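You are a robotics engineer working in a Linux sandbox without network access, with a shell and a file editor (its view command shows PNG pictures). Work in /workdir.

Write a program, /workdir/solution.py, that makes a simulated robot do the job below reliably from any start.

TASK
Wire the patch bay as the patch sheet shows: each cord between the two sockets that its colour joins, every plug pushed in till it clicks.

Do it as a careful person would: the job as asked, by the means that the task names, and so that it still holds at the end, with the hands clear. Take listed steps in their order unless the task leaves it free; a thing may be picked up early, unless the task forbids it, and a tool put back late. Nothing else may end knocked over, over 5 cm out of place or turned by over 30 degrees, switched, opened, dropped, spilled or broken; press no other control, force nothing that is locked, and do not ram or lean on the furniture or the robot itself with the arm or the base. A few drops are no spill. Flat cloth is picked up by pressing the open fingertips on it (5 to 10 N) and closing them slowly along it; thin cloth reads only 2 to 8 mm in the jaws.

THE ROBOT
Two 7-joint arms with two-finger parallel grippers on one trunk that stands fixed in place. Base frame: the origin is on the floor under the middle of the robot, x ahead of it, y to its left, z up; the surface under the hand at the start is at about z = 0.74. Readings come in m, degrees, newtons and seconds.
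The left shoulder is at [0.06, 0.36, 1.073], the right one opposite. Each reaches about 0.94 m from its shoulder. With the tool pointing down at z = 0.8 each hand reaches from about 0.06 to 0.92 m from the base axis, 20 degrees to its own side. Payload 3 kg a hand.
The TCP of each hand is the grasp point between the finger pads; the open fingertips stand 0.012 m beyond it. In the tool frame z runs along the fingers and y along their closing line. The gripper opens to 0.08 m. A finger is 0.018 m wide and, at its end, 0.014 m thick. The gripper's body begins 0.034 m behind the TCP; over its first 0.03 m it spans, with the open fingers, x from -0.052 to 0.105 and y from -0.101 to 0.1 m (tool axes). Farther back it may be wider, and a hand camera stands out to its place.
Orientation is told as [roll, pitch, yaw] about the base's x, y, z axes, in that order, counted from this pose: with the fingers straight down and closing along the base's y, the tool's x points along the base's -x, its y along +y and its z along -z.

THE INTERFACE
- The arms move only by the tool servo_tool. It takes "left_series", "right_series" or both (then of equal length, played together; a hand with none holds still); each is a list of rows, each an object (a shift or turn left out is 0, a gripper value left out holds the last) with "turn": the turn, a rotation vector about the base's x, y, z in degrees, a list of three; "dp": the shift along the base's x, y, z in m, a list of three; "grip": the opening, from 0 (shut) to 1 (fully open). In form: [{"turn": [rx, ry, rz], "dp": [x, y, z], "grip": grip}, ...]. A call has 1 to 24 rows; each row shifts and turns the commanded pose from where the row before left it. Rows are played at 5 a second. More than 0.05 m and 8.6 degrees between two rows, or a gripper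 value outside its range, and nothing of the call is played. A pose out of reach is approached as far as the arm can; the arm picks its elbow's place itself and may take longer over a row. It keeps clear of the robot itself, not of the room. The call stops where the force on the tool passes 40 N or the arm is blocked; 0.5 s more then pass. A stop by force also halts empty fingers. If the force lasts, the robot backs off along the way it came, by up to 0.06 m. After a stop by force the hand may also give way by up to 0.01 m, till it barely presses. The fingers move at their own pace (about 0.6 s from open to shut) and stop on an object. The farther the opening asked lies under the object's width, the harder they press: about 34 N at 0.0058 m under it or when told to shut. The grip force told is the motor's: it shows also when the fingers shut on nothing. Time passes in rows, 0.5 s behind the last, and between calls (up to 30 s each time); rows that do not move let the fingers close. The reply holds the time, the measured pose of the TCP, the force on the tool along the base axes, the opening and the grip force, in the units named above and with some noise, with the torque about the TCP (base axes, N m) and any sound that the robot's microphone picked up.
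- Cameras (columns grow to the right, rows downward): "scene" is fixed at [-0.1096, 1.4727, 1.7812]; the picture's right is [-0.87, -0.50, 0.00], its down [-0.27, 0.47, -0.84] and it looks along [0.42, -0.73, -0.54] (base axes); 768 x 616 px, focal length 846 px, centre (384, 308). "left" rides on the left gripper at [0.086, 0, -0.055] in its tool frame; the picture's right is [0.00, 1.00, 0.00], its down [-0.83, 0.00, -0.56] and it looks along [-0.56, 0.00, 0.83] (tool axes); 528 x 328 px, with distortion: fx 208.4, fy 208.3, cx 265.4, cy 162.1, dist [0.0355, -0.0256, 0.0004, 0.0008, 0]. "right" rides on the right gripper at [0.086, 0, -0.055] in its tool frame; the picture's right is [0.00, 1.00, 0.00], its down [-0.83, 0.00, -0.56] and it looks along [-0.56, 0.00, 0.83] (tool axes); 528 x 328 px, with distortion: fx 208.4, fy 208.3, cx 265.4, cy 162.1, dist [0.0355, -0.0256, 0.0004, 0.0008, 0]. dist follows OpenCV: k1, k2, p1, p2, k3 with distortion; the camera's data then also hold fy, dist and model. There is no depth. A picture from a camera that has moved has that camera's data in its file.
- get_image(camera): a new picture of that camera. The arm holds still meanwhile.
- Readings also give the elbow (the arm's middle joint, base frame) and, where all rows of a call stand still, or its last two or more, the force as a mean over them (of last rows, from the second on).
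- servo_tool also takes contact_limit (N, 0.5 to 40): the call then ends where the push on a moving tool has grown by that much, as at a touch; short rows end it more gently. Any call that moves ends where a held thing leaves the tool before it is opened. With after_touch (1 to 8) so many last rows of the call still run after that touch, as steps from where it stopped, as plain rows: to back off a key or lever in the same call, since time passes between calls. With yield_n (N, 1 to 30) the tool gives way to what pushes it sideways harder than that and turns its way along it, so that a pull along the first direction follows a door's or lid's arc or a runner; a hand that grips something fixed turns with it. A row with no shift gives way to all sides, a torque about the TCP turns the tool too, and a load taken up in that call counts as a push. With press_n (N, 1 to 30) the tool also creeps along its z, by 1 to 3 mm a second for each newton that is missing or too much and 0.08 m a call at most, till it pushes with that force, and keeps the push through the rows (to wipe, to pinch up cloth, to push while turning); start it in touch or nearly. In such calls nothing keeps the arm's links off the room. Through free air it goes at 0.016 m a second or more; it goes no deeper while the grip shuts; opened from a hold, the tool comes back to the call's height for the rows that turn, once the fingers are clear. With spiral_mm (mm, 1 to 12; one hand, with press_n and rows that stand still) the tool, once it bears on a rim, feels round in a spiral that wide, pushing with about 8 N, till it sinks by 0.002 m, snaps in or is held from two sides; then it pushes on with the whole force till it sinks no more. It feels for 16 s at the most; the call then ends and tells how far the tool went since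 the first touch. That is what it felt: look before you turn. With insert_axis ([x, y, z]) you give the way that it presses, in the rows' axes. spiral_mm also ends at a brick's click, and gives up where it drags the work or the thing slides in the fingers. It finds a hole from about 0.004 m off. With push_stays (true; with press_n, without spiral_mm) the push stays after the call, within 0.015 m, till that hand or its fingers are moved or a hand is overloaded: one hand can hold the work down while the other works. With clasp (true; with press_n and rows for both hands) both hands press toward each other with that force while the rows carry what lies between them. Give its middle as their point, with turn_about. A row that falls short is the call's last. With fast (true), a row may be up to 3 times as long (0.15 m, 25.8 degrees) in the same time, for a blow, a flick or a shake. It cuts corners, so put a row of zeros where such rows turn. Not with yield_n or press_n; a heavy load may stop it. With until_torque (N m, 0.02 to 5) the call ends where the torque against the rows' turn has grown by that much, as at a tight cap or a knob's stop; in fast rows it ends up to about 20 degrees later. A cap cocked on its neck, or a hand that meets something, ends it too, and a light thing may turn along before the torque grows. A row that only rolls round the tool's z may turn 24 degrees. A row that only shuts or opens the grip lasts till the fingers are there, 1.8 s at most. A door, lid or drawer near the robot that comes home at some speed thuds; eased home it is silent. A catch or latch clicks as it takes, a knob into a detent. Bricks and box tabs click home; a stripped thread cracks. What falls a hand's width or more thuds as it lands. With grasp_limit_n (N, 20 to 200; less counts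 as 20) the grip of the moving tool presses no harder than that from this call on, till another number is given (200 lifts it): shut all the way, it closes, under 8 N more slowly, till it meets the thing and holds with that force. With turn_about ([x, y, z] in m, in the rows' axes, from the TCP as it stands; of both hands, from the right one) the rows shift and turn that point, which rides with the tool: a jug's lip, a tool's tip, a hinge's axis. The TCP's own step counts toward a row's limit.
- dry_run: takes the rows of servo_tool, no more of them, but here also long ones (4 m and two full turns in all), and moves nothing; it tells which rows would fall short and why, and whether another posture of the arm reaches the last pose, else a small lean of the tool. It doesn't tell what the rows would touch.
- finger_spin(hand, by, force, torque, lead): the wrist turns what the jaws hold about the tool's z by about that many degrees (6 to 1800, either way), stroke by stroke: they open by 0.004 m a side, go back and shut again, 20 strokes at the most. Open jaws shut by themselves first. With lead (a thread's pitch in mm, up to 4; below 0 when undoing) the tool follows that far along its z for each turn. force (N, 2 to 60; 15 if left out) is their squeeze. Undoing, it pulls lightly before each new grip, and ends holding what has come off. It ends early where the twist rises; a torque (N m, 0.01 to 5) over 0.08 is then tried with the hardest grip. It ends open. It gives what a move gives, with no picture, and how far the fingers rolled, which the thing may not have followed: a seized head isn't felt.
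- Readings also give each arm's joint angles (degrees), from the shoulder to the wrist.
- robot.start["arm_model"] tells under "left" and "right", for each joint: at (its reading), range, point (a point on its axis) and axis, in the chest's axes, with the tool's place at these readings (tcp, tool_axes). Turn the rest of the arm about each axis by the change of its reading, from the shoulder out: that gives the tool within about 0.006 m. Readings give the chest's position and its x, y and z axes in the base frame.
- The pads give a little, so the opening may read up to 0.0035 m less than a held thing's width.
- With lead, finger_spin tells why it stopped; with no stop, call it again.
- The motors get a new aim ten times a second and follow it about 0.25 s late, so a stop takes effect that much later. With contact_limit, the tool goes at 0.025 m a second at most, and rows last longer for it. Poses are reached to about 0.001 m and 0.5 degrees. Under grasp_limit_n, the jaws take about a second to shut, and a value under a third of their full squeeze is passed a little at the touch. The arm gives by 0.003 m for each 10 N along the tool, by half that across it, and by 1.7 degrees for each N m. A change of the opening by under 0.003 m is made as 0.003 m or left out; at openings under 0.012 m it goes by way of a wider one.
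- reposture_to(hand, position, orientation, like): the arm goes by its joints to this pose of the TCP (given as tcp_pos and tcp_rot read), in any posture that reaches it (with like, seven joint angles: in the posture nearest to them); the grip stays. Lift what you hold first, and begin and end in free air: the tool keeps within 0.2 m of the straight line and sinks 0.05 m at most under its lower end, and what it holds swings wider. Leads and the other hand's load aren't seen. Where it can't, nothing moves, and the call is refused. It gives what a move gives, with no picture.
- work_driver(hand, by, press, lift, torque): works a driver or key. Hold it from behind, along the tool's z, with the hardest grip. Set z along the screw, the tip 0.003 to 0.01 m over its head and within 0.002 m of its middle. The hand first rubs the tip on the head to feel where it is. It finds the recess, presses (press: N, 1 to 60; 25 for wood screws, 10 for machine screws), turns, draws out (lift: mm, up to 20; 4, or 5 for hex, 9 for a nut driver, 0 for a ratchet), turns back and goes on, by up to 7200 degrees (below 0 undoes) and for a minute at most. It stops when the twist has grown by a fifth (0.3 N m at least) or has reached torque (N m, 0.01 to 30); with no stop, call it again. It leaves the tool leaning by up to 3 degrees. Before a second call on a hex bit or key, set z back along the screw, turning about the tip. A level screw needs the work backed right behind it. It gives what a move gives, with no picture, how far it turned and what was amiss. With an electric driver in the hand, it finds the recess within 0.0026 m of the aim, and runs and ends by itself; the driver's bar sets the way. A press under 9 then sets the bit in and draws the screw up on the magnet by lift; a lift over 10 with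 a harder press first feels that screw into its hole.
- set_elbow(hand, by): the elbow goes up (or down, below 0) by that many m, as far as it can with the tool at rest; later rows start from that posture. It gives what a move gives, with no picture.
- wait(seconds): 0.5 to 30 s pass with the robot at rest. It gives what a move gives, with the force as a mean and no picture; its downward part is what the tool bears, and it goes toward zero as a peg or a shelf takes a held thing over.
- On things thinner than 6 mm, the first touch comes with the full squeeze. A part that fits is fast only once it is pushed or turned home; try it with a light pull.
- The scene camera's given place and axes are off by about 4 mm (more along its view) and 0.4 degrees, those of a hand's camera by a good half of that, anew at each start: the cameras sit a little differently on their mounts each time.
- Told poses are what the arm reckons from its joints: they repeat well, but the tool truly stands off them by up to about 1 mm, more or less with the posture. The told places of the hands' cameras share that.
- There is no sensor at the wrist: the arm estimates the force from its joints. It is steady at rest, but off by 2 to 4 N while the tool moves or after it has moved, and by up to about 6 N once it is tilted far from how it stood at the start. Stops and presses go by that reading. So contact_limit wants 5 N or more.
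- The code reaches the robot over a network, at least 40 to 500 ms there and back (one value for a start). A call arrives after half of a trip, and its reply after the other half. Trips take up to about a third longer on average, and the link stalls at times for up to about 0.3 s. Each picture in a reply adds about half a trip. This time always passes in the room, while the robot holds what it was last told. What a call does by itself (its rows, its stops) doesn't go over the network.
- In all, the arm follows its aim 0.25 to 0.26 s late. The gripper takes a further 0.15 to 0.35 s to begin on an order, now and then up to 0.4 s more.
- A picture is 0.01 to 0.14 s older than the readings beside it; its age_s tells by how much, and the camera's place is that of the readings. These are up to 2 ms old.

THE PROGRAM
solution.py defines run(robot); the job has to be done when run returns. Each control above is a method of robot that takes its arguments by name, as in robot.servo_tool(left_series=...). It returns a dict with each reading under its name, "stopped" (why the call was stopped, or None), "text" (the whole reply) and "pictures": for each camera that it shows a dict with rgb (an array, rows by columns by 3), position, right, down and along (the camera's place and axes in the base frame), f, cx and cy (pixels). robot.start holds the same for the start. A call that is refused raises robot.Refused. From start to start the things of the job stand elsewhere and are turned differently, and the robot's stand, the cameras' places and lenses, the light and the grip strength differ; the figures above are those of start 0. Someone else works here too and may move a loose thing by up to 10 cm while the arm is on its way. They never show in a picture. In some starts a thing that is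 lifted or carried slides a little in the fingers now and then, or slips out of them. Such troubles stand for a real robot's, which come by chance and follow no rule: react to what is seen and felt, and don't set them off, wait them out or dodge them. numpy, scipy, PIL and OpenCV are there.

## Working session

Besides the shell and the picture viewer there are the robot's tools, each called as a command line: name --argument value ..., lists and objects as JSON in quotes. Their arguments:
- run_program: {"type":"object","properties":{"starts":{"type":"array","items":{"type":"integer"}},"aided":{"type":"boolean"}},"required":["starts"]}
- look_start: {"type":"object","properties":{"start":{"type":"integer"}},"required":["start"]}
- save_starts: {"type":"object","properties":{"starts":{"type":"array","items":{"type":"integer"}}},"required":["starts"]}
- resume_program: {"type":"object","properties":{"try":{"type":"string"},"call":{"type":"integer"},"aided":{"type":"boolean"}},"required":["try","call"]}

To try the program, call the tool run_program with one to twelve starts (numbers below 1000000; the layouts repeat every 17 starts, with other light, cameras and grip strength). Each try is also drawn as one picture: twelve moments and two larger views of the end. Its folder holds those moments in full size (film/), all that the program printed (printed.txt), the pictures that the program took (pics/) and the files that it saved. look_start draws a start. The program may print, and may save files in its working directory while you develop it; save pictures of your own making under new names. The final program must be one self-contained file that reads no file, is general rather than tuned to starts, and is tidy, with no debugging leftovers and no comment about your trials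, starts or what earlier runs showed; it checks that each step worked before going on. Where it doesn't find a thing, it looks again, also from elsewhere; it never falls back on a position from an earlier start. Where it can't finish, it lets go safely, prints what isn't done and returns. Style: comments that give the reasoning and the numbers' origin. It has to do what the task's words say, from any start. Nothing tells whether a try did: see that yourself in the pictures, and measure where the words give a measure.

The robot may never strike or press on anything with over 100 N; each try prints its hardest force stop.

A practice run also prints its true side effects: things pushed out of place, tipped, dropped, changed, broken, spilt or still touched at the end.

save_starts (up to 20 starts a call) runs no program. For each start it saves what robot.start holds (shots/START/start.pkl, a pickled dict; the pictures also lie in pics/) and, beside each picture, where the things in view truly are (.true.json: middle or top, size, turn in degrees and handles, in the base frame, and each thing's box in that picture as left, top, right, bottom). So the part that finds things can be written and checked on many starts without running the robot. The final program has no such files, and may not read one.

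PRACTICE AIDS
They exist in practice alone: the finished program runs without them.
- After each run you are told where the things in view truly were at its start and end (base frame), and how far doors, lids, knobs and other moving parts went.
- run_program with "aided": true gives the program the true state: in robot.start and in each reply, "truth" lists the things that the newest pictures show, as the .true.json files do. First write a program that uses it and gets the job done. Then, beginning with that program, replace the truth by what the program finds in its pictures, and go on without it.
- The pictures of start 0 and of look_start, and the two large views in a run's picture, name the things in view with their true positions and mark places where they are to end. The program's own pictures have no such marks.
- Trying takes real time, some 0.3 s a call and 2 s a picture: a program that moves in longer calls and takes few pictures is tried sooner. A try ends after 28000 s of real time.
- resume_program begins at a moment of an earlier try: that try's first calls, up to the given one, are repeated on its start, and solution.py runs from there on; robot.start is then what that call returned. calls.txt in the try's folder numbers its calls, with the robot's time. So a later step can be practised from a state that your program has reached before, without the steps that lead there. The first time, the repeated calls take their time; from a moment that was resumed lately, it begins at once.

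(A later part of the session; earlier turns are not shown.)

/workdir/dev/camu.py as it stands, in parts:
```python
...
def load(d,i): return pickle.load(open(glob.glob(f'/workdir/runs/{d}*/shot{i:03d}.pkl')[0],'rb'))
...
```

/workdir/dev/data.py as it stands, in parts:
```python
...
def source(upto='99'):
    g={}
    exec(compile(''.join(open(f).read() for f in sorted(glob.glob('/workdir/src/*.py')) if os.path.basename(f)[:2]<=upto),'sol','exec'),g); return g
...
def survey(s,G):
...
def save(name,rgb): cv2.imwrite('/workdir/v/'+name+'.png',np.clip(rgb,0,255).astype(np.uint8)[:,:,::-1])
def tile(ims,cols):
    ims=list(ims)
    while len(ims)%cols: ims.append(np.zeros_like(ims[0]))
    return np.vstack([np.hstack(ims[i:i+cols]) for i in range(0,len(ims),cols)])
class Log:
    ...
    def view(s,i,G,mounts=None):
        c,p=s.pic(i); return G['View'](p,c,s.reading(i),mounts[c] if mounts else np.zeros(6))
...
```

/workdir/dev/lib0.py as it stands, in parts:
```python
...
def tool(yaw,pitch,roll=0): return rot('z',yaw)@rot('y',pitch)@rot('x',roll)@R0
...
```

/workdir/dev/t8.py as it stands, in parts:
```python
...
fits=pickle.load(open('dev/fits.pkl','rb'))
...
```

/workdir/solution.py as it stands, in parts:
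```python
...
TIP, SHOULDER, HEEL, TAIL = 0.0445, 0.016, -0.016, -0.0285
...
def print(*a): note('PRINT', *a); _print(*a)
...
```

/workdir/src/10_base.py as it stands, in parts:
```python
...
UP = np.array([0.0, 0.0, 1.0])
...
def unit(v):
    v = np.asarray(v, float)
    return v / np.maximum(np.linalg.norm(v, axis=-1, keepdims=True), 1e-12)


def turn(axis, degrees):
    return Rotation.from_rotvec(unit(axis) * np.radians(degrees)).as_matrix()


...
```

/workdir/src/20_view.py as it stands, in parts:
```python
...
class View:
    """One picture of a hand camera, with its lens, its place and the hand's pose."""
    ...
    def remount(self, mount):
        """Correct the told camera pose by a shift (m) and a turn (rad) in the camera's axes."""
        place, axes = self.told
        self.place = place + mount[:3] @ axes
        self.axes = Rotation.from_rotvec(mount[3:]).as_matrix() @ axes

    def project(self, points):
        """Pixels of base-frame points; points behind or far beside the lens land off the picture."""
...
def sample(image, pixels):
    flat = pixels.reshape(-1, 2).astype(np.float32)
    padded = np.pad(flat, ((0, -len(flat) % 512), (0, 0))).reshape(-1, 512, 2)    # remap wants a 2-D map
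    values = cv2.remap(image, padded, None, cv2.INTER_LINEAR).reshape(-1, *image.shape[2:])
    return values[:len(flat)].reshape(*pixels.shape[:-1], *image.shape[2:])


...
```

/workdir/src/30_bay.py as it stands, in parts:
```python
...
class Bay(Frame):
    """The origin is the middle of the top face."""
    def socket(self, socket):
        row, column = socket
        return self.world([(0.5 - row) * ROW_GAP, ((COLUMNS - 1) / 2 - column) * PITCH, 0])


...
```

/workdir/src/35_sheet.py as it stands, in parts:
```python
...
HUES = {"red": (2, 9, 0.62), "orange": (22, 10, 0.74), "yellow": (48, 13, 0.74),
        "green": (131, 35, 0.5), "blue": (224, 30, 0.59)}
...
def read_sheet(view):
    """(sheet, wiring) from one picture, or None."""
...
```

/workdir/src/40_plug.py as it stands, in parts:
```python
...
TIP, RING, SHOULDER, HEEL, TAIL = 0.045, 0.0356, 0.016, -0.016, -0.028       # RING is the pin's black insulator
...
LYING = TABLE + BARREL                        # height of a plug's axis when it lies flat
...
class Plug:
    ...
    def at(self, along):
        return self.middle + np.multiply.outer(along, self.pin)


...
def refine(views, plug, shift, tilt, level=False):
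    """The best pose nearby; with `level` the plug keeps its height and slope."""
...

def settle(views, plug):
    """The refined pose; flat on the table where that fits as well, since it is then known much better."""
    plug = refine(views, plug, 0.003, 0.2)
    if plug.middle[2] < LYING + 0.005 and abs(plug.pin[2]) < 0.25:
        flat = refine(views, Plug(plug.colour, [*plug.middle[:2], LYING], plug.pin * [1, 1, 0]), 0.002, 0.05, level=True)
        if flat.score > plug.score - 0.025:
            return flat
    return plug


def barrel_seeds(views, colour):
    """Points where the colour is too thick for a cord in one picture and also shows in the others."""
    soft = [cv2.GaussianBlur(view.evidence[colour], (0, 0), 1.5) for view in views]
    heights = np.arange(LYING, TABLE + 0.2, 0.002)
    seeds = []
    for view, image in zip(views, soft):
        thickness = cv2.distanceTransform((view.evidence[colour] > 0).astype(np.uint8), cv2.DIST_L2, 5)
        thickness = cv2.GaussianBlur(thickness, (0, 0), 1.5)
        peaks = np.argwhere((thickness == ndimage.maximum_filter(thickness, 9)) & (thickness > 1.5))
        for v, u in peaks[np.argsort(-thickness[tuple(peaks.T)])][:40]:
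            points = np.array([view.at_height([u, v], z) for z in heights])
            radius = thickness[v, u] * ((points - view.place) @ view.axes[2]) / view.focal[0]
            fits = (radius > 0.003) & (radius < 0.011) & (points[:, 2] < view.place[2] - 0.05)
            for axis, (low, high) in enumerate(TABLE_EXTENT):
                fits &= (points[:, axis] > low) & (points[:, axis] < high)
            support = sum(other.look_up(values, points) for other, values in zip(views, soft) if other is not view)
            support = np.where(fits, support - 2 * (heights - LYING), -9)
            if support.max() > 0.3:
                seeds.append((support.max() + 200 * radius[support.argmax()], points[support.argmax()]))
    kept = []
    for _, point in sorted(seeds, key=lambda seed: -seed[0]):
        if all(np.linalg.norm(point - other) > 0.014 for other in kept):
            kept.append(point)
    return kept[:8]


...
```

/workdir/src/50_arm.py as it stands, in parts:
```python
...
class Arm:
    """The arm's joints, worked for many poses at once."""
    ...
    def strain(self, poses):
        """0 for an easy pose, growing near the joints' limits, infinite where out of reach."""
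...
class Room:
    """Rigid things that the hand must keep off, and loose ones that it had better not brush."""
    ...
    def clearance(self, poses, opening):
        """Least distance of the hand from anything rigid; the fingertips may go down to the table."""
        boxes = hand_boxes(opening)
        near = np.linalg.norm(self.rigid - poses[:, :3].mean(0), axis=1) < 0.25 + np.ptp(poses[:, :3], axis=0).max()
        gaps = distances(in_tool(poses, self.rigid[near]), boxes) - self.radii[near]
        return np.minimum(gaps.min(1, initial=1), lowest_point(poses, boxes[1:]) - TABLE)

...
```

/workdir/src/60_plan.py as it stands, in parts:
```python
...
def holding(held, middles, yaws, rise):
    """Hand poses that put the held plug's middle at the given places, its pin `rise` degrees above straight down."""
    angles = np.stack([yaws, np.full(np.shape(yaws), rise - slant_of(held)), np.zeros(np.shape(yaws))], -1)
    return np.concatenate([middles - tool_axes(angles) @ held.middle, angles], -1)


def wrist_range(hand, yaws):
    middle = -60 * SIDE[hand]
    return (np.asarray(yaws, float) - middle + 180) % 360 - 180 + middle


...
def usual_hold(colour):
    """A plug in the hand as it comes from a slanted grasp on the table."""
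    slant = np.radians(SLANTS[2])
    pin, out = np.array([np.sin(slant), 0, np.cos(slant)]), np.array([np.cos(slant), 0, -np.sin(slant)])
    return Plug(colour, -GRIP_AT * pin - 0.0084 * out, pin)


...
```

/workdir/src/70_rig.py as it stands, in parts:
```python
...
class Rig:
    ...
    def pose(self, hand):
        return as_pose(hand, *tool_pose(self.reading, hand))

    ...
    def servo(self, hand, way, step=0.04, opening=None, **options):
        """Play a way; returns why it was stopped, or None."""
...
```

View /workdir/v/m.png

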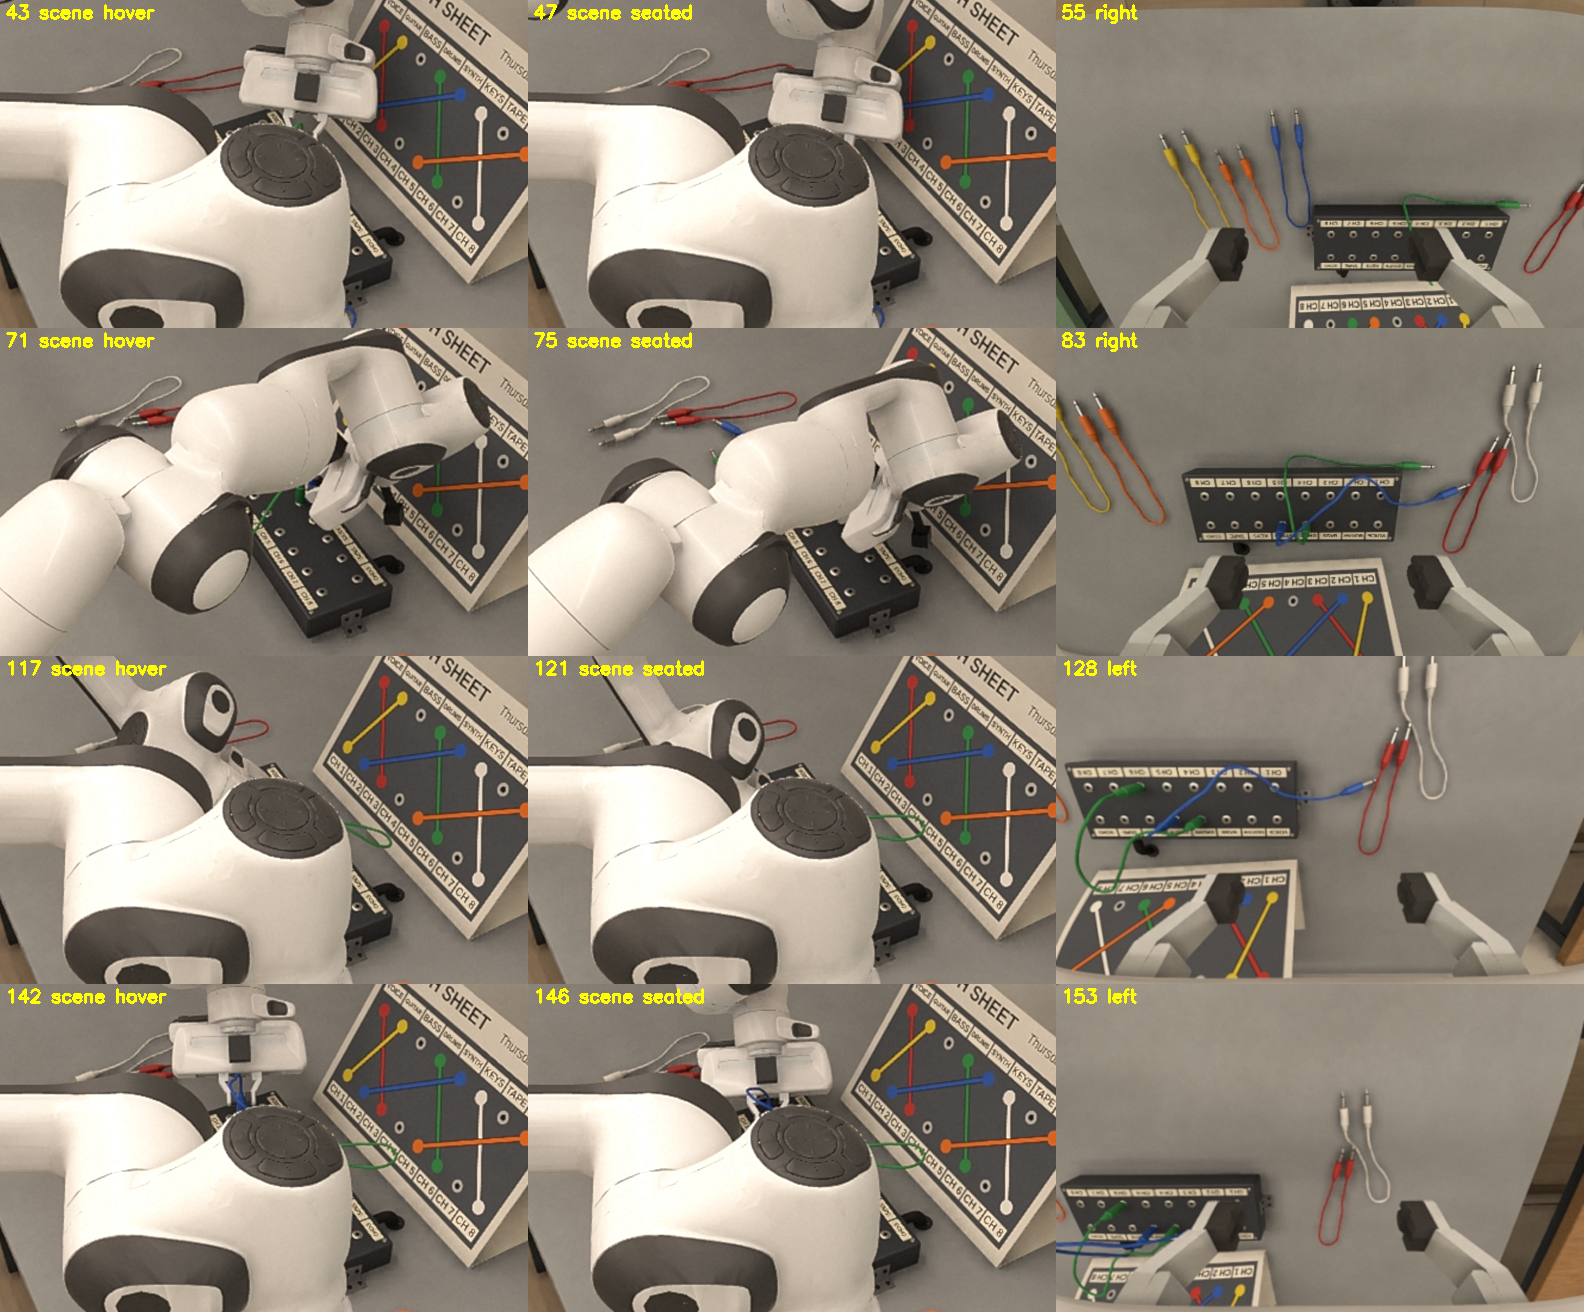

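```bash
cd /workdir && sed -n 33,42p runs/009_start5/calls.txt | cut -c1-150; cat > dev/x1.py <<'E'

np.set_printoptions(precision=3, suppress=True, linewidth=250)
class R2(Rig):
    def __init__(s, robot): s.robot, s.reading, s.sounds = robot, robot.start, ""
def run(robot):
    rig = R2(robot); h = "left"
    def show(tag):
        r = robot.get_image(camera="scene"); p = rig.pose(h); Y = turn(UP, p[3])
        tt = [t for t in r["truth"] if t["name"] == "green cord plug"]
        print(tag, "%.1f" % r["time"], p[2:5], [((np.array(t["centre"]) - p[:3]) @ Y, t.get("tilt")) for t in tt if np.linalg.norm(t["centre"] - p[:3]) > .04])
    p = rig.pose(h)
    rig.servo("right", [np.array([0.36, -0.55, 1.15, 0, 0, 0])])
    for z in (.9, 1.0, 1.08, 1.16):
        rig.servo(h, [np.r_[p[:2], z, p[3], 30, 0]], step=.03); show("lift")
    show("again")
    rig.servo(h, [np.r_[.45, .1, 1.16, -110, 30, 0]], step=.03); show("over"); show("again"); show("again")
    for pitch in (45, 15, 0, -20, -40):
        rig.servo(h, [np.r_[.45, .1, 1.16, -110, pitch, 0]], step=.03); show("pitch")
    rig.servo(h, [np.r_[.45, .1, 1.16, -110, 0, 0]], step=.03)
    for z in (1.06, 1.02, .98):
        rig.servo(h, [np.r_[.45, .1, z, -110, 0, 0]], step=.03); show("down")
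    for q in ([.55, .12, .96, -110, -15, 0], [.65, .14, .92, -110, -30, 0], [.70, .08, .89, -110, -40, 0], [.69, .03, .86, -110, -40, 0]):
        rig.servo(h, [np.array(q)], step=.03); show("drag %s" % q[:2])
E
cat src/10_base.py src/70_rig.py dev/x1.py > solution.py
```

```text
33 59.2 s servo_tool
34 61.3 s servo_tool
35 62.9 s servo_tool
36 63.3 s get_image
37 66.1 s servo_tool
38 71.8 s servo_tool
39 74.4 s servo_tool
40 78.4 s servo_tool
41 80.3 s servo_tool
42 80.7 s get_image
```

resume_program --try "009_start5" --call 37 --aided true

```text
start 5: the program crashed; ended at 70 s after 3 calls; force stops 0; side effects: pb green b is still touched; picture: runs/010_start5/film.png
truly, at the start (base frame, m): green patch cord middle [0.627, 0.272, 0.743]; green cord plug middle [0.503, 0.24, 0.747], turned 96.0 degrees; green cord plug middle [0.499, 0.282, 0.747], turned -85.0 degrees; red patch cord middle [0.69, 0.328, 0.743]; red cord plug middle [0.562, 0.326, 0.747], turned -99.0 degrees; red cord plug middle [0.568, 0.367, 0.747], turned 82.0 degrees; white patch cord middle [0.582, 0.409, 0.743]; white cord plug middle [0.466, 0.351, 0.747], turned 96.0 degrees; white cord plug middle [0.462, 0.393, 0.747], turned -84.0 degrees; blue patch cord middle [0.561, -0.221, 0.744]; blue cord plug middle [0.437, -0.252, 0.747], turned 95.0 degrees; blue cord plug middle [0.434, -0.21, 0.747], turned 95.0 degrees; orange patch cord middle [0.625, -0.304, 0.743]; orange cord plug middle [0.508, -0.355, 0.747], turned -76.0 degrees; orange cord plug middle [0.498, -0.314, 0.747], turned 105.0 degrees; yellow patch cord middle [0.597, -0.404, 0.743]
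truly, at the end (base frame, m): green patch cord middle [0.617, 0.286, 0.811]; green cord plug middle [0.503, 0.234, 0.747], turned 101.0 degrees; green cord plug middle [0.5, 0.282, 0.887], turned 8.0 degrees; red patch cord middle [0.69, 0.328, 0.743]; red cord plug middle [0.562, 0.326, 0.747], turned -99.0 degrees; red cord plug middle [0.568, 0.367, 0.747], turned 82.0 degrees; white patch cord middle [0.582, 0.409, 0.743]; white cord plug middle [0.466, 0.351, 0.747], turned 96.0 degrees; white cord plug middle [0.462, 0.393, 0.747], turned -84.0 degrees; blue patch cord middle [0.561, -0.221, 0.744]; blue cord plug middle [0.437, -0.252, 0.747], turned 95.0 degrees; blue cord plug middle [0.434, -0.21, 0.747], turned 95.0 degrees; orange patch cord middle [0.625, -0.304, 0.743]; orange cord plug middle [0.508, -0.355, 0.747], turned -76.0 degrees; orange cord plug middle [0.498, -0.314, 0.747], turned 105.0 degrees; yellow patch cord middle [0.597, -0.404, 0.743]
Traceback (most recent call last):
  File "solution.py", line 204, in run
    rig.servo(h, [np.r_[p[:2], z, p[3], 30, 0]], step=.03); show("lift")
                                                            ~~~~^^^^^^^^
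  File "solution.py", line 200, in show
    print(tag, "%.1f" % r["time"], p[2:5], [((np.array(t["centre"]) - p[:3]) @ Y, t.get("tilt")) for t in tt if np.linalg.norm(t["centre"] - p[:3]) > .04])
                        ~^^^^^^^^
KeyError: 'time'
```

```bash
cd /workdir && sed -i 's/"%.1f" % r\["time"\], //; s/np.linalg.norm(t\["centre"\] - p/np.linalg.norm(np.array(t["centre"]) - p/' dev/x1.py && cat src/10_base.py src/70_rig.py dev/x1.py > solution.py
```

```text
(no output)
```

resume_program --try "009_start5" --call 37 --aided true

```text
start 5: the program ran to its end; ended at 109 s after 39 calls; force stops 0; side effects: pb green b is still touched; picture: runs/011_start5/film.png
truly, at the start (base frame, m): green patch cord middle [0.627, 0.272, 0.743]; green cord plug middle [0.503, 0.24, 0.747], turned 96.0 degrees; green cord plug middle [0.499, 0.282, 0.747], turned -85.0 degrees; red patch cord middle [0.69, 0.328, 0.743]; red cord plug middle [0.562, 0.326, 0.747], turned -99.0 degrees; red cord plug middle [0.568, 0.367, 0.747], turned 82.0 degrees; white patch cord middle [0.582, 0.409, 0.743]; white cord plug middle [0.466, 0.351, 0.747], turned 96.0 degrees; white cord plug middle [0.462, 0.393, 0.747], turned -84.0 degrees; blue patch cord middle [0.561, -0.221, 0.744]; blue cord plug middle [0.437, -0.252, 0.747], turned 95.0 degrees; blue cord plug middle [0.434, -0.21, 0.747], turned 95.0 degrees; orange patch cord middle [0.625, -0.304, 0.743]; orange cord plug middle [0.508, -0.355, 0.747], turned -76.0 degrees; orange cord plug middle [0.498, -0.314, 0.747], turned 105.0 degrees; yellow patch cord middle [0.597, -0.404, 0.743]
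truly, at the end (base frame, m): green patch cord middle [0.596, -0.012, 0.808]; green cord plug middle [0.48, 0.113, 0.748], turned 26.0 degrees; green cord plug middle [0.689, 0.028, 0.837], turned -106.0 degrees; red patch cord middle [0.691, 0.329, 0.743]; red cord plug middle [0.564, 0.326, 0.747], turned 85.0 degrees; red cord plug middle [0.568, 0.367, 0.747], turned 82.0 degrees; white patch cord middle [0.582, 0.409, 0.743]; white cord plug middle [0.466, 0.351, 0.747], turned 96.0 degrees; white cord plug middle [0.462, 0.393, 0.747], turned -84.0 degrees; blue patch cord middle [0.561, -0.221, 0.744]; blue cord plug middle [0.437, -0.252, 0.747], turned 95.0 degrees; blue cord plug middle [0.434, -0.21, 0.747], turned 95.0 degrees; orange patch cord middle [0.625, -0.304, 0.743]; orange cord plug middle [0.508, -0.355, 0.747], turned -76.0 degrees; orange cord plug middle [0.498, -0.314, 0.747], turned 105.0 degrees; yellow patch cord middle [0.597, -0.404, 0.743]
lift [ 0.899  4.5   30.   ] [(array([-0.02 , -0.047, -0.152]), 90)]
lift [ 1.   4.9 30. ] [(array([-0.022, -0.051, -0.25 ]), 77)]
lift [ 1.08  4.5  29.9 ] [(array([-0.002, -0.041, -0.319]), 56)]
lift [ 1.16  4.7  30.  ] [(array([ 0.045, -0.041, -0.374]), 11)]
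again [ 1.16  4.7  30.  ] [(array([ 0.096,  0.026, -0.376]), 2)]
over [   1.16 -109.6    29.9 ] [(array([ 0.094, -0.004, -0.38 ]), 2)]
again [   1.16 -109.6    29.9 ] [(array([ 0.052, -0.009, -0.382]), 5)]
again [   1.16 -109.6    29.9 ] [(array([ 0.053, -0.005, -0.382]), 5)]
pitch [   1.16 -110.6    45.1 ] [(array([ 0.116,  0.023, -0.384]), 11)]
pitch [   1.161 -109.6     14.7  ] [(array([ 0.095, -0.008, -0.369]), 2)]
pitch [   1.16 -110.     -0.1 ] [(array([ 0.107,  0.017, -0.355]), 3)]
pitch [   1.16 -110.    -19.9 ] [(array([ 0.039, -0.024, -0.345]), 9)]
pitch [   1.16 -110.4   -39.9 ] [(array([ 0.099, -0.001, -0.33 ]), 3)]
down [   1.059 -110.1      0.1  ] [(array([ 0.077, -0.001, -0.291]), 40)]
down [   1.021 -110.1     -0.4  ] [(array([ 0.051, -0.033, -0.261]), 58)]
down [   0.98 -110.1     0.2 ] [(array([-0.068, -0.177, -0.221]), 60)]
drag [0.55, 0.12] [   0.959 -109.8    -15.1  ] [(array([ 0.027, -0.178, -0.211]), 81)]
drag [0.65, 0.14] [   0.921 -110.1    -29.8  ] [(array([ 0.075, -0.206, -0.173]), 81)]
drag [0.7, 0.08] [   0.89 -110.3   -40.  ] [(array([ 0.039, -0.241, -0.142]), 81)]
drag [0.69, 0.03] [   0.86 -109.7   -39.9 ] [(array([-0.007, -0.226, -0.112]), 81)]
```

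```bash
cd /workdir && cat dev/t8.py | head -30; cat dev/t5.py | head -30; python - <<'E'
import pickle
f=pickle.load(open('/workdir/dev/fits.pkl','rb')); print(type(f), list(f.items())[0] if isinstance(f,dict) else f[0])
E
```

```text
from data import *
import time
G=source(); globals().update({k:v for k,v in G.items() if not k.startswith('__')})
fits=pickle.load(open('dev/fits.pkl','rb'))
for s in range(17):
    V=survey(s,G)
    for v in V: v.remount(fits[s][2][v.hand])
    class R: start=pickle.load(open(f'shots/{s}/start.pkl','rb'))
    j=Job(R); j.bay=Bay(*fits[s][0],fits[s][1]); j.sheet,j.wiring=(read_sheet(V[4]) or read_sheet(V[5]))
    for v in V[:4]: add_evidence(v,j.bay,j.sheet)
    rooms=[j.take_stock([V[a],V[a+2]]) for a in (0,1)]
    if s==0: print(working_order(j.wiring))
    print(s,end=' '); t=time.time(); gone=set()
    for c,sock in working_order(j.wiring):
        if sock[0]==0:
            r=rooms[c in('blue','orange','yellow')]
            room=Room(j.bay,j.sheet,j.seated,[p for p in r.loose if p.colour not in gone],{k:v for k,v in r.cords.items() if k not in gone})
            plugs=[p for p in room.loose if p.colour==c and p.score>0.45]
            try:
                g,i=j.choose(room,plugs,sock,True); b=j.best_hand(room,c,sock)
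                print(f'{c[0]}:{g.hand[0]}{g.slant:.0f}/{g.cost:.1f}'+(f'!{g.blocker[0]}' if g.blocker else '')+(f'>{i.pose[3]:.0f}/{i.cost:.1f}' if i else f'STAGE({b.hand[0]}{b.pose[3]:.0f}/{b.cost:.1f})'),end=' ')
            except Exception as e: print(c[0],repr(e)[:30],end=' ')
            gone.add(c)
        j.seated[sock]=c
    print('%.0fs'%(time.time()-t))
from data import *
import time
G=source(); globals().update({k:v for k,v in G.items() if not k.startswith('__')})
fits=pickle.load(open('dev/fits.pkl','rb'))
E=[]
for s in range(17):
    V=survey(s,G)
    for v in V: v.remount(fits[s][2][v.hand])
    bay=Bay(*fits[s][0],fits[s][1])
    r=[read_sheet(v) for v in V[4:6]]; ok=[x for x in r if x]
    sheet,w=ok[0]
    print(s,end=' ')
    T={(t['name'],tuple(t['centre'])):t for v in V for t in v.truth if 'plug' in t['name']}.values()
    t0=time.time()
    for v in V[:4]: add_evidence(v,bay,sheet)
    for c in COLOURS:
        P=find_plugs(V[:4],c); print(c[0],end=':')
        for p in P:
            cen=p.at(0.008); tt=[t for t in T if t['name'].startswith(c)]
            msg='%.0f/%.0f'%(p.score*100,p.debug[1]*10)
            if p.pin[0]>0: msg+='REV'
            if p.middle[2]>0.7471: msg+='^%d'%(1e3*(p.middle[2]-0.747))
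            if tt:
                t=min(tt,key=lambda t:np.linalg.norm(t['centre']-cen)); e=cen-t['centre']; a=(heading(p.pin)-t['yaw'])%180-90
                if np.linalg.norm(e)>0.003 or abs(a)>4: msg+='(%d,%d)'%(1e3*np.linalg.norm(e),a)
                else: E.append([*e*1e3,a])
            print(msg,end=' ')
    print('%.1fs'%(time.time()-t0))
print(np.mean(E,0),np.std(E,0),len(E))
<class 'dict'> (0, (array([0.65986838, 0.10055086, 0.78770899]), np.float64(0.07320259946285412), {'left': array([ 0.0016323 ,  0.00019899, -0.00038515,  0.00379864, -0.00039695,
       -0.00703476]), 'right': array([-0.00345285,  0.00198287, -0.00043516,  0.00262627, -0.00516691,
       -0.00080821])}))
```

```bash
cd /workdir && python dev/t5.py 2>&1 | cut -c1-150 > /tmp/t5.out & 
cd /workdir && cat > dev/o2.py <<'E'
from data import *
G=source(); globals().update({k:v for k,v in G.items() if not k.startswith('__')})
fits=pickle.load(open('dev/fits.pkl','rb'))
yaws=np.arange(-135,136,15.)
print(' '*22+' '.join('%4d'%y for y in yaws))
for s in (3,13,9,8,0):
    V=survey(s,G)
    for v in V: v.remount(fits[s][2][v.hand])
    st=pickle.load(open(f'shots/{s}/start.pkl','rb')); bay=Bay(*fits[s][0],fits[s][1]); sheet,w=(read_sheet(V[4]) or read_sheet(V[5]))
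    print(s,bay.origin,sheet.origin,round(sheet.yaw))
    room=Room(bay,sheet,{},[],{})
    for hand,col in (('left',3),('right',3),('left',4),('right',4),('left',0),('right',7)):
        arm=Arm(st,hand); poses=holding(usual_hold('red'),bay.socket((0,col))+SHOULDER*UP,wrist_range(hand,yaws),0)
        c=arm.strain(poses); cl=room.clearance(poses,.021)
        print('%-6s b%d'%(hand,col+1),' '*11,' '.join('   .' if not np.isfinite(x) else '   #' if k<.004 else '%4.1f'%x for x,k in zip(c,cl)))
E
python dev/o2.py; wait; cat /tmp/t5.out
```

```text
                      -135 -120 -105  -90  -75  -60  -45  -30  -15    0   15   30   45   60   75   90  105  120  135
3 [ 0.7105 -0.0508  0.7885] [ 1.0099 -0.1162  0.8621] 6
left   b4                .  2.5    #    #    #    #    #    #  0.1  0.1  0.2    #    #    #    .    .    .    .    .
right  b4                .    .    .    .    #    #    #    #  0.2  0.1  0.1    #    #    #    #    #    #  0.1    .
left   b5                .    .    #    #    #    #    #    #  0.1  0.1  0.2    #    #    .    .    .    .    .    .
right  b5                .    .    .    .    .    #    #    #  0.2  0.1  0.2    #    #    #    #    #    #  0.0  7.5
left   b1              4.2  0.0  0.0  0.1  0.0  0.0  0.0  0.3  0.4  0.1  0.2    #    #    #    .    .    .    .    .
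right  b8                .    .    .    .    .    #    #    #  0.1  0.6  0.9  0.4  0.0  0.1  0.1  0.1  0.1  0.0  0.7
13 [0.6109 0.1498 0.7874] [0.8227 0.1478 0.8637] 15
left   b4                #  0.1    #    #    #    #    #    #  3.3  2.5    .    .    .    .    .    .    .  1.7  0.4
right  b4                .    .    .    .    .    .    #    #  0.8  0.3  0.3    #    #    #    #    #    #  0.0    .
left   b5              0.0  0.1    #    #    #    #    #    #  2.7  2.2    .    .    .    .    .    .    .  1.5  0.3
right  b5                .    .    .    .    .    #    #    #  1.4  0.6  0.3    #    #    #    #    #    #  0.0  0.4
left   b1              0.0    #    #    #  0.4  0.6  0.9  2.2  3.8  4.0  2.9    .    .    .    .    .    .    #    #
right  b8                .    .    .    .    .    .    .    .  4.1  4.2  0.8  1.3  0.8  0.0  0.0  0.1  0.1  0.1  0.0
9 [ 0.6099 -0.0498  0.7874] [0.8974 0.0439 0.8625] -8
left   b4              0.0  0.0    #    #    #    #    #    #  0.5  2.8  3.4    #    .    .    .    .    .    .    .
right  b4                .    .    .    .    .    .    .    .    .    .  1.2    #    #    #    #    #    #  0.1  0.0
left   b5              0.0  0.0    #    #    #    #    #    #  0.2  1.5  2.4    #    .    .    .    .    .    .    .
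right  b5              3.7    .    .    .    .    .    .    .    .  5.4  1.8    #    #    #    #    #    #  0.1  0.0
left   b1              0.0  0.1  0.1  0.2  0.3  0.1  1.0  2.4  2.3  4.7    .    .    .    .    .    .    .  1.4  0.7
right  b8              0.5    .    .    .    .    .    .    .    .  2.8  3.6  2.5  0.8  0.6  0.4  0.3  0.2  0.1  0.0
8 [ 0.6604 -0.0993  0.7878] [ 0.9171 -0.2139  0.8631] -10
left   b4              7.7  0.0    #    #    #    #    #    #  0.1  0.3  0.6    #    #    #    .    .    .    .    .
right  b4                .    .    .    .    .    .    #    #  2.3  0.2  0.9    #    #    #    #    #    #  0.0  0.0
left   b5                .  0.6    #    #    #    #    #    #  0.1  0.2  0.4    #    #    .    .    .    .    .    .
right  b5                .    .    .    .    .    .    .    #  2.8  0.6  1.4    #    #    #    #    #    #  0.0  0.0
left   b1              0.0  0.0  0.1  0.1  0.0  0.0  0.2  0.9  0.7  0.2  1.9    #    #    .    .    .    .    .    .
right  b8              1.6    .    .    .    .    .    .    .  0.7  2.0  2.3  1.0  0.1  0.3  0.3  0.2  0.1  0.1  0.0
0 [0.6599 0.1006 0.7877] [0.8984 0.083  0.8628] -11
left   b4              0.0  0.1    #    #    #    #    #    #  1.4  0.6  2.8    #    .    .    .    .    .  7.5    .
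right  b4                .    .    .    .    .    .    #    #  0.3  0.2  0.1    #    #    #    #    #    #  0.6    .
left   b5              0.0  0.0    #    #    #    #    #    #  1.0  0.3  2.3    #    #    .    .    .    .    .    .
right  b5                .    .    .    .    .    #    #    #  0.6  0.3  0.1    #    #    #    #    #    #  0.0  7.7
left   b1              0.0  0.1  0.1  0.2  0.3  0.3  0.1  1.0  2.3  2.0  0.8    .    .    .    .    .    .  3.5  1.6
right  b8                .    .    .    .    .    .    #    #  1.9  0.2  0.7  0.9  0.3  0.0  0.0  0.1  0.1  0.0  0.0
0 r:90/10 88/10 o:88/10 69/10 y:84/10 83/10 g:92/10(0,-5) 89/10 30/2(79,68) b:91/10 90/10 w:56/8REV^4(19,9) 39/6REV^53(52,15) 1.4s
1 r:83/8 81/8 o:89/10 88/10 y:79/10^1 77/10 g:91/10 91/10 b:92/10 89/10 36/1(61,-82) 33/0(67,86) w:79/6 76/6 1.6s
2 r:88/10 87/10^2 o:80/10 78/10 y:75/9 72/10(41,0) g:93/10 93/10 b:58/4 51/2(6,-2) w:78/9 67/9 1.0s
3 r:89/10 75/10 o:77/9 63/7 y:84/10 82/10(40,0) g:92/10 91/10(3,0) b:87/10 77/10 w:89/10 89/10 1.1s
4 r:90/10 89/10 o:86/10 84/10 y:87/10 84/10 g:94/10 94/10 b:92/10 90/10 w:91/10 82/10 1.1s
5 r:84/10 81/9 o:84/10 84/10 y:86/10 85/10 g:89/10 78/8 b:93/10 80/10 w:92/10 87/10 1.0s
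6 r:74/8^2(3,-1) 67/5^2 o:83/10 80/10 y:80/9 70/10 g:88/8 87/8 b:88/10 44/2(14,0) w:90/10 85/10 1.1s
7 r:89/10 89/10 o:83/9 75/8 y:77/9 68/8 g:84/10(0,85) 76/9(1,4) b:89/10 88/10 w:88/10 66/9^9(14,18) 1.0s
8 r:94/10 94/10 o:88/10 87/10 y:90/10 87/10 g:93/10 76/9 b:89/10 72/10 31/1(79,85) w:92/10 90/10 1.3s
9 r:92/10 77/10 o:69/5 66/4 y:91/10 88/10 g:93/10 91/9 b:92/10 89/10 32/3^58(146,-21) 31/4REV^39(178,10) 31/4REV^62(190,-39) w:92/9 88/10 1.4s
10 r:68/4 57/3 o:80/10 68/10 y:81/8 81/8 g:96/10(0,12) 96/10 b:85/10 75/10 w:89/10 86/10 1.2s
11 r:89/10 77/10 o:81/10 77/10 y:55/4 54/6 g:90/10 89/10 b:90/10 89/10 w:91/10 86/10 1.1s
12 r:88/10 87/10 o:84/9 80/10 y:82/10 81/10 g:93/10 92/10 b:93/10 91/10 w:75/4^3(4,2) 64/5^3(5,4) 1.1s
13 r:85/8 80/7 o:93/10 83/9(1,29) y:71/10 40/2(17,-1) g:92/10(3,-2) 77/10(3,-23) b:93/10 92/10 w:89/10 1.2s
14 r:79/7 74/4 o:83/10 83/10 y:58/9^52 51/8^6 g:90/10 84/9 b:92/10 88/10 w:74/8 59/8 1.2s
15 r:89/10 88/10 o:73/10 72/9 y:85/10 84/10 g:91/10 90/10 b:95/10 91/10 w:87/10 71/10 1.1s
16 r:87/10 86/10 o:86/10 84/10 y:81/10 78/10 g:95/10 93/10 b:91/10 90/10 w:92/10 91/10 1.4s
[ 0.6103  0.0985  0.0259 -0.1491] [1.     0.6189 0.2356 0.8782] 166
```

```bash
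cd /workdir && cat dev/mkcases.py && cat dev/t13.py | head -40
```

```text
# collect close / grasped / hover pictures of logged runs with mounts and truth
from data import *
G=source(); G['note']=lambda *a:None; G['snap']=lambda *a:None
out=[]
for run in sys.argv[2:]:
    L=Log(run); j=L.job(G)
    print(run,{h:np.round(m*1e3,1).tolist() for h,m in j.rig.mounts.items()})
    for i,t in L.tags.items():
        c,p=L.pic(i)
        if c=='scene': continue
        r=L.calls[i][2]
        out.append(dict(run=run,i=i,tag=t['tag'],colour=t['colour'],middle=t['middle'],pin=t['pin'],pic=p,hand=c,reading={k:v for k,v in L.reading(i).items() if k!='pictures' and k!='truth'},mount=j.rig.mounts[c],truth=r.get('truth'),bay=np.r_[j.bay.origin,j.bay.yaw]))
pickle.dump(out,open(sys.argv[1],'wb')); print(len(out)); print([t for t in out[0]['truth'] if 'plug' in t['name']][0])
from data import *
for mode in (0,1):
  for run in ['009_start11','009_start16','009_start5']:
    G=source(); G['note']=lambda *a:None; G['snap']=lambda *a:None
    L=Log(run)
    if mode:
        V=G['View']; init=V.__init__
        def new(s,p,hand,reading,mount,init=init):
            tcp,T=G['tool_pose'](reading,hand); a=np.radians(34.2)
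            p=dict(p,position=tcp+T@[0.0856,0,-0.0545],right=T@[0,1,0],down=T@[-np.cos(a),0,-np.sin(a)],along=T@[-np.sin(a),0,np.cos(a)]); init(s,p,hand,reading,mount)
        V.__init__=new
    j=L.job(G); seen,pads,res=G['fit_bay'].debug
    print(mode,run,'rms px %.3f'%(0.8*np.sqrt((res**2).mean())),len(res),j.bay.origin,round(j.bay.yaw,2),{h:np.round(m*1e3,1).tolist() for h,m in j.rig.mounts.items()})
```

```bash
cd /workdir && cat > dev/r1.py <<'E'
from data import *
G=source(); globals().update({k:v for k,v in G.items() if not k.startswith('__')})
C=pickle.load(open(sys.argv[1],'rb'))
ims=[]; ref=None
for c in C:
    v=View(c['pic'],c['hand'],c['reading'],c['mount'])
    if c['tag']=='grasped': ref=(c,v); continue
    if c['tag']!='hover' or ref is None: continue
    pair=[]
    for cc,vv in (ref,(c,v)):
        im=np.clip(vv.rgb[105:235,235:295]*130/np.percentile(vv.rgb,70),0,255); pair.append(cv2.resize(im,None,fx=2,fy=2,interpolation=cv2.INTER_CUBIC))
    im=np.hstack(pair).astype(np.uint8); cv2.putText(im,c['run'][9:]+':%d'%c['i'],(2,14),0,.5,(255,255,0),1); ims.append(np.pad(im,((0,4),(0,6),(0,0))))
print(len(ims)); save('m',tile(ims[:24],6))
E
python dev/r1.py dev/cases9.pkl
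```

```text
24
```

View /workdir/v/m.png

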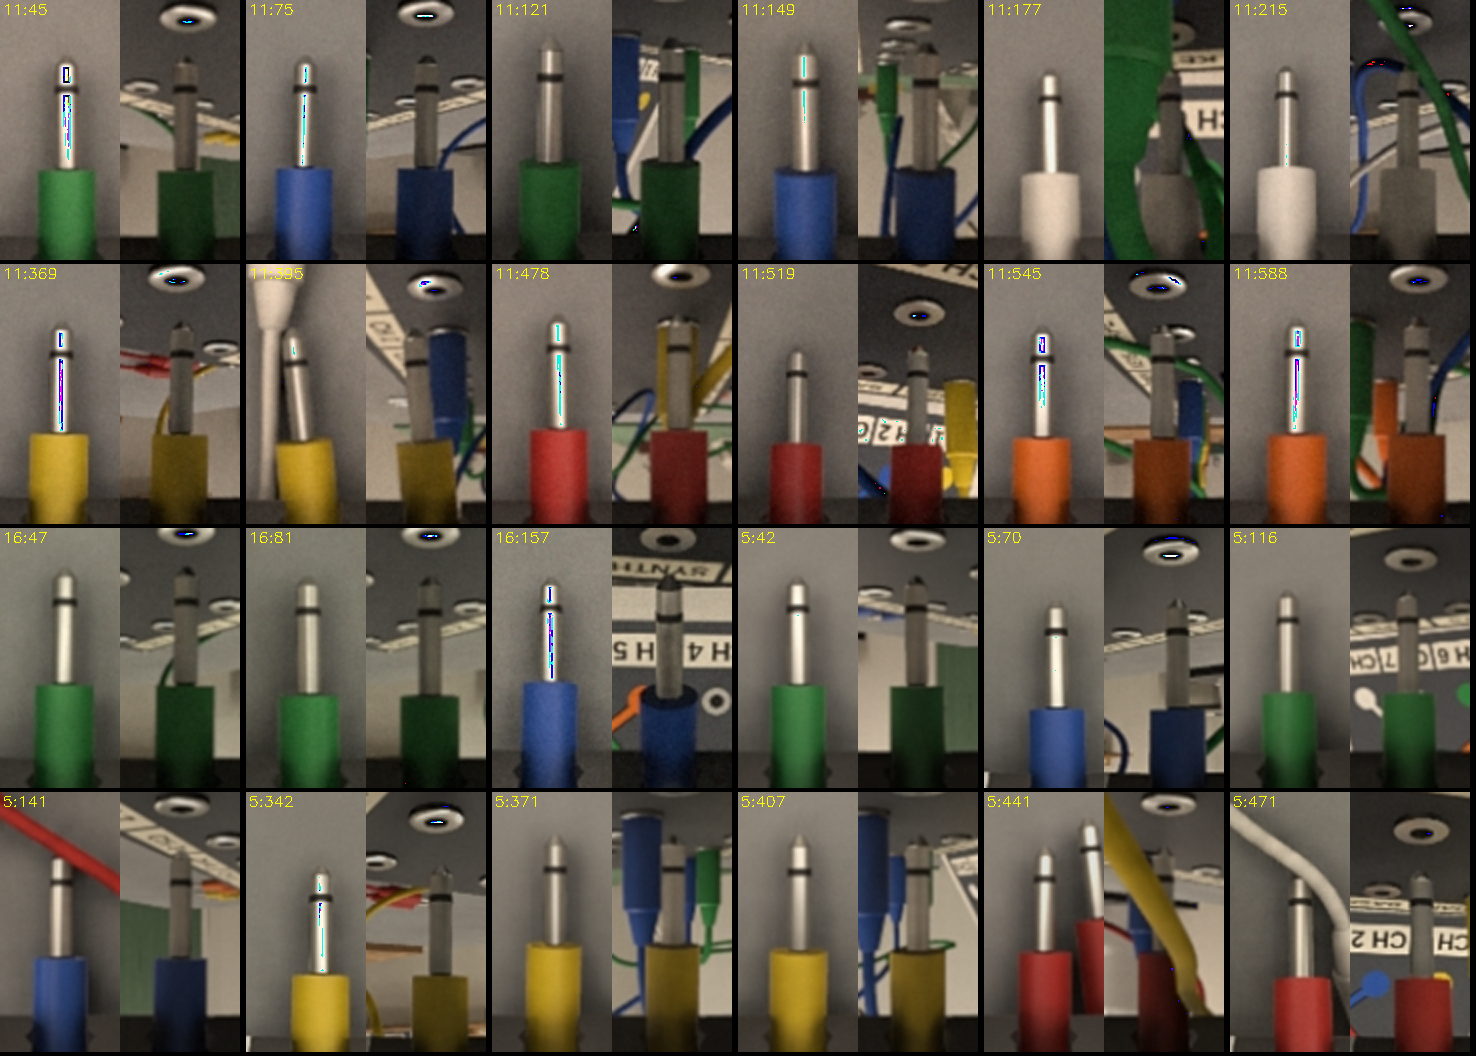

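```bash
cd /workdir && python - <<'E'
import re
s=open('src/40_plug.py').read()
old=s[s.index('def settle(views, plug):'):s.index('def barrel_seeds')]
new='''def settle(views, plug):
    """The refined pose. A plug on the table lies flat, or on its shoulder and tip if the cord lifts its tail;
    where one of these fits as well as the free pose, it is taken, since it is known much better."""
    plug = refine(views, plug, 0.003, 0.2)
    if plug.middle[2] < LYING + 0.007 and abs(plug.pin[2]) < 0.35:
        resting = max((refine(views, Plug(plug.colour, [*plug.middle[:2], LYING + SHOULDER * dip],
                                          unit(plug.pin * [1, 1, 0]) - dip * UP), 0.002, 0.05, level=True)
                       for dip in (0, 0.16)), key=lambda p: p.score + 0.1 * p.pin[2])
        if resting.score > plug.score - 0.025:
            return resting
    return plug


'''
s=s.replace(old,new)
s+='''

class PinWatch:
    """A plug in the hand stays at the same pixels of that hand's camera for as long as it doesn't slip."""

    ALONG, ASIDE = np.arange(0, 0.052, 0.00025), np.arange(-0.007, 0.0071, 0.0005)

    def __init__(self, view, plug):
        self.colour = plug.colour
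        self.strip = view.project(plug.at(self.ALONG)[:, None] + self.ASIDE[:, None] * view.tool[:, 1])
        self.first = self.marks(view, np.abs(self.ASIDE) < 0.005)

    def marks(self, view, columns):
        """(ring's place along the plug, its place aside, shoulder's place along), or None if the ring is hidden."""
        light = np.log(sample(view.rgb, self.strip) + 8)
        grey = ndimage.uniform_filter(light.max(2), (3, 5))
        # The ring is 0.002 m long, and darker than the metal 0.0025 m to either side of it.
        dip = (np.minimum(np.roll(grey, 10, 0), np.roll(grey, -10, 0)) - grey) * columns
        dip *= (np.abs(self.ALONG - RING) < 0.011)[:, None]
        if dip.max() < 0.25:
            return None
        labels, _ = ndimage.label(dip > 0.5 * dip.max())
        row, column = ndimage.center_of_mass(dip, labels, labels.flat[dip.argmax()])
        ring = np.interp(row, np.arange(len(self.ALONG)), self.ALONG)
        line = light[:, max(round(column) - 4, 0):round(column) + 5].mean(1)
        edge = np.linalg.norm(ndimage.gaussian_filter1d(line - line.mean(1, keepdims=True), 3, 0, order=1), axis=1)
        edge *= np.abs(self.ALONG - ring + RING - SHOULDER) < 0.007
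        # A white barrel has no hue to tell it from the pin.
        shoulder = self.ALONG[edge.argmax()] if self.colour in HUES else ring - RING + SHOULDER
        return np.array([ring, np.interp(column, np.arange(len(self.ASIDE)), self.ASIDE), shoulder])

    def change(self, view):
        """How far each of the marks has moved since the first picture, or None if they are hidden."""
        marks = self.marks(view, np.abs(self.ASIDE - self.first[1]) < 0.002)
        return None if marks is None else marks - self.first
'''
open('src/40_plug.py','w').write(s)
E
cat > dev/r2.py <<'E'
from data import *
G=source(); globals().update({k:v for k,v in G.items() if not k.startswith('__')})
C=pickle.load(open(sys.argv[1],'rb')); w=None
for c in C:
    v=View(c['pic'],c['hand'],c['reading'],c['mount'])
    if c['tag']=='grasped': w=PinWatch(v,Plug(c['colour'],v.tcp+v.tool@c['middle'],v.tool@c['pin'])); continue
    if c['tag']!='hover' or w is None: continue
    d=w.change(v) if w.first is not None else None
    print(c['run'][9:],c['i'],c['colour'][:3],None if w.first is None else np.round((w.first-[RING,0,SHOULDER])*1e3,1),None if d is None else np.round(d*1e3,1))
E
python dev/r2.py dev/cases9.pkl
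```

```text
11 45 gre [ 1.7 -0.4  0.8] [ 0.  -0.  -0.5]
11 75 blu [ 0.8 -0.3  0.5] [ 0.1  0.2 -0.3]
11 121 gre [-0.2 -0.4 -0.3] [ 0.1  0.2 -0.5]
11 149 blu [-0.2 -0.  -0.8] [ 0.1 -0.1 -0.5]
11 177 whi [ 1.3 -0.6  1.3] [ 0.3 -0.1  0.3]
11 215 whi [-0. -1. -0.] [ 0.2 -0.1  0.2]
11 369 yel [ 0.5  0.4 -0.3] [ 0.  -0.1  0. ]
11 395 yel [-0.1 -3.7 -1. ] [-0.  -0.3 -0.5]
11 478 red [ 1.2 -0.6  0.5] [-0.1 -0.1 -0.5]
11 519 red [ 0.9 -0.2  0.5] [ 0.  -0.  -0.3]
11 545 ora [ 0.7 -0.1  0.3] [-0.1 -0.1 -0.3]
11 588 ora [ 1.  -0.2  0.5] [ 0.1  0.  -0.3]
16 47 gre [2.  0.8 1. ] [ 0.1  0.1 -0.3]
16 81 gre [ 1.5 -0.6  0.5] [-0.3  0.  -0.5]
16 157 blu [0.9 0.6 0.8] [-3.1  0.1 -4.8]
5 42 gre [ 1.3 -0.   0.3] [ 0.  -0.3 -0.5]
5 70 blu [-0.3 -0.3 -0.3] [0.  0.1 0. ]
5 116 gre [ 0.9 -0.   0. ] [ 0.  -0.1  0. ]
5 141 blu [ 0.5  1.  -0.3] [-0.  -0.1 -0.5]
5 342 yel [0.5 0.1 0. ] [0. 0. 0.]
5 371 yel [0.3 1.  0.8] [ 0.1  0.1 -0.3]
5 407 yel [-0.5  0.4  0.3] [ 0.1 -0.1 -0.3]
5 441 red [0.2 0.5 0.3] [ 0.   0.2 -1.3]
5 471 red [-0.3 -0.4  0. ] [-0.   0.2 -0.3]
```

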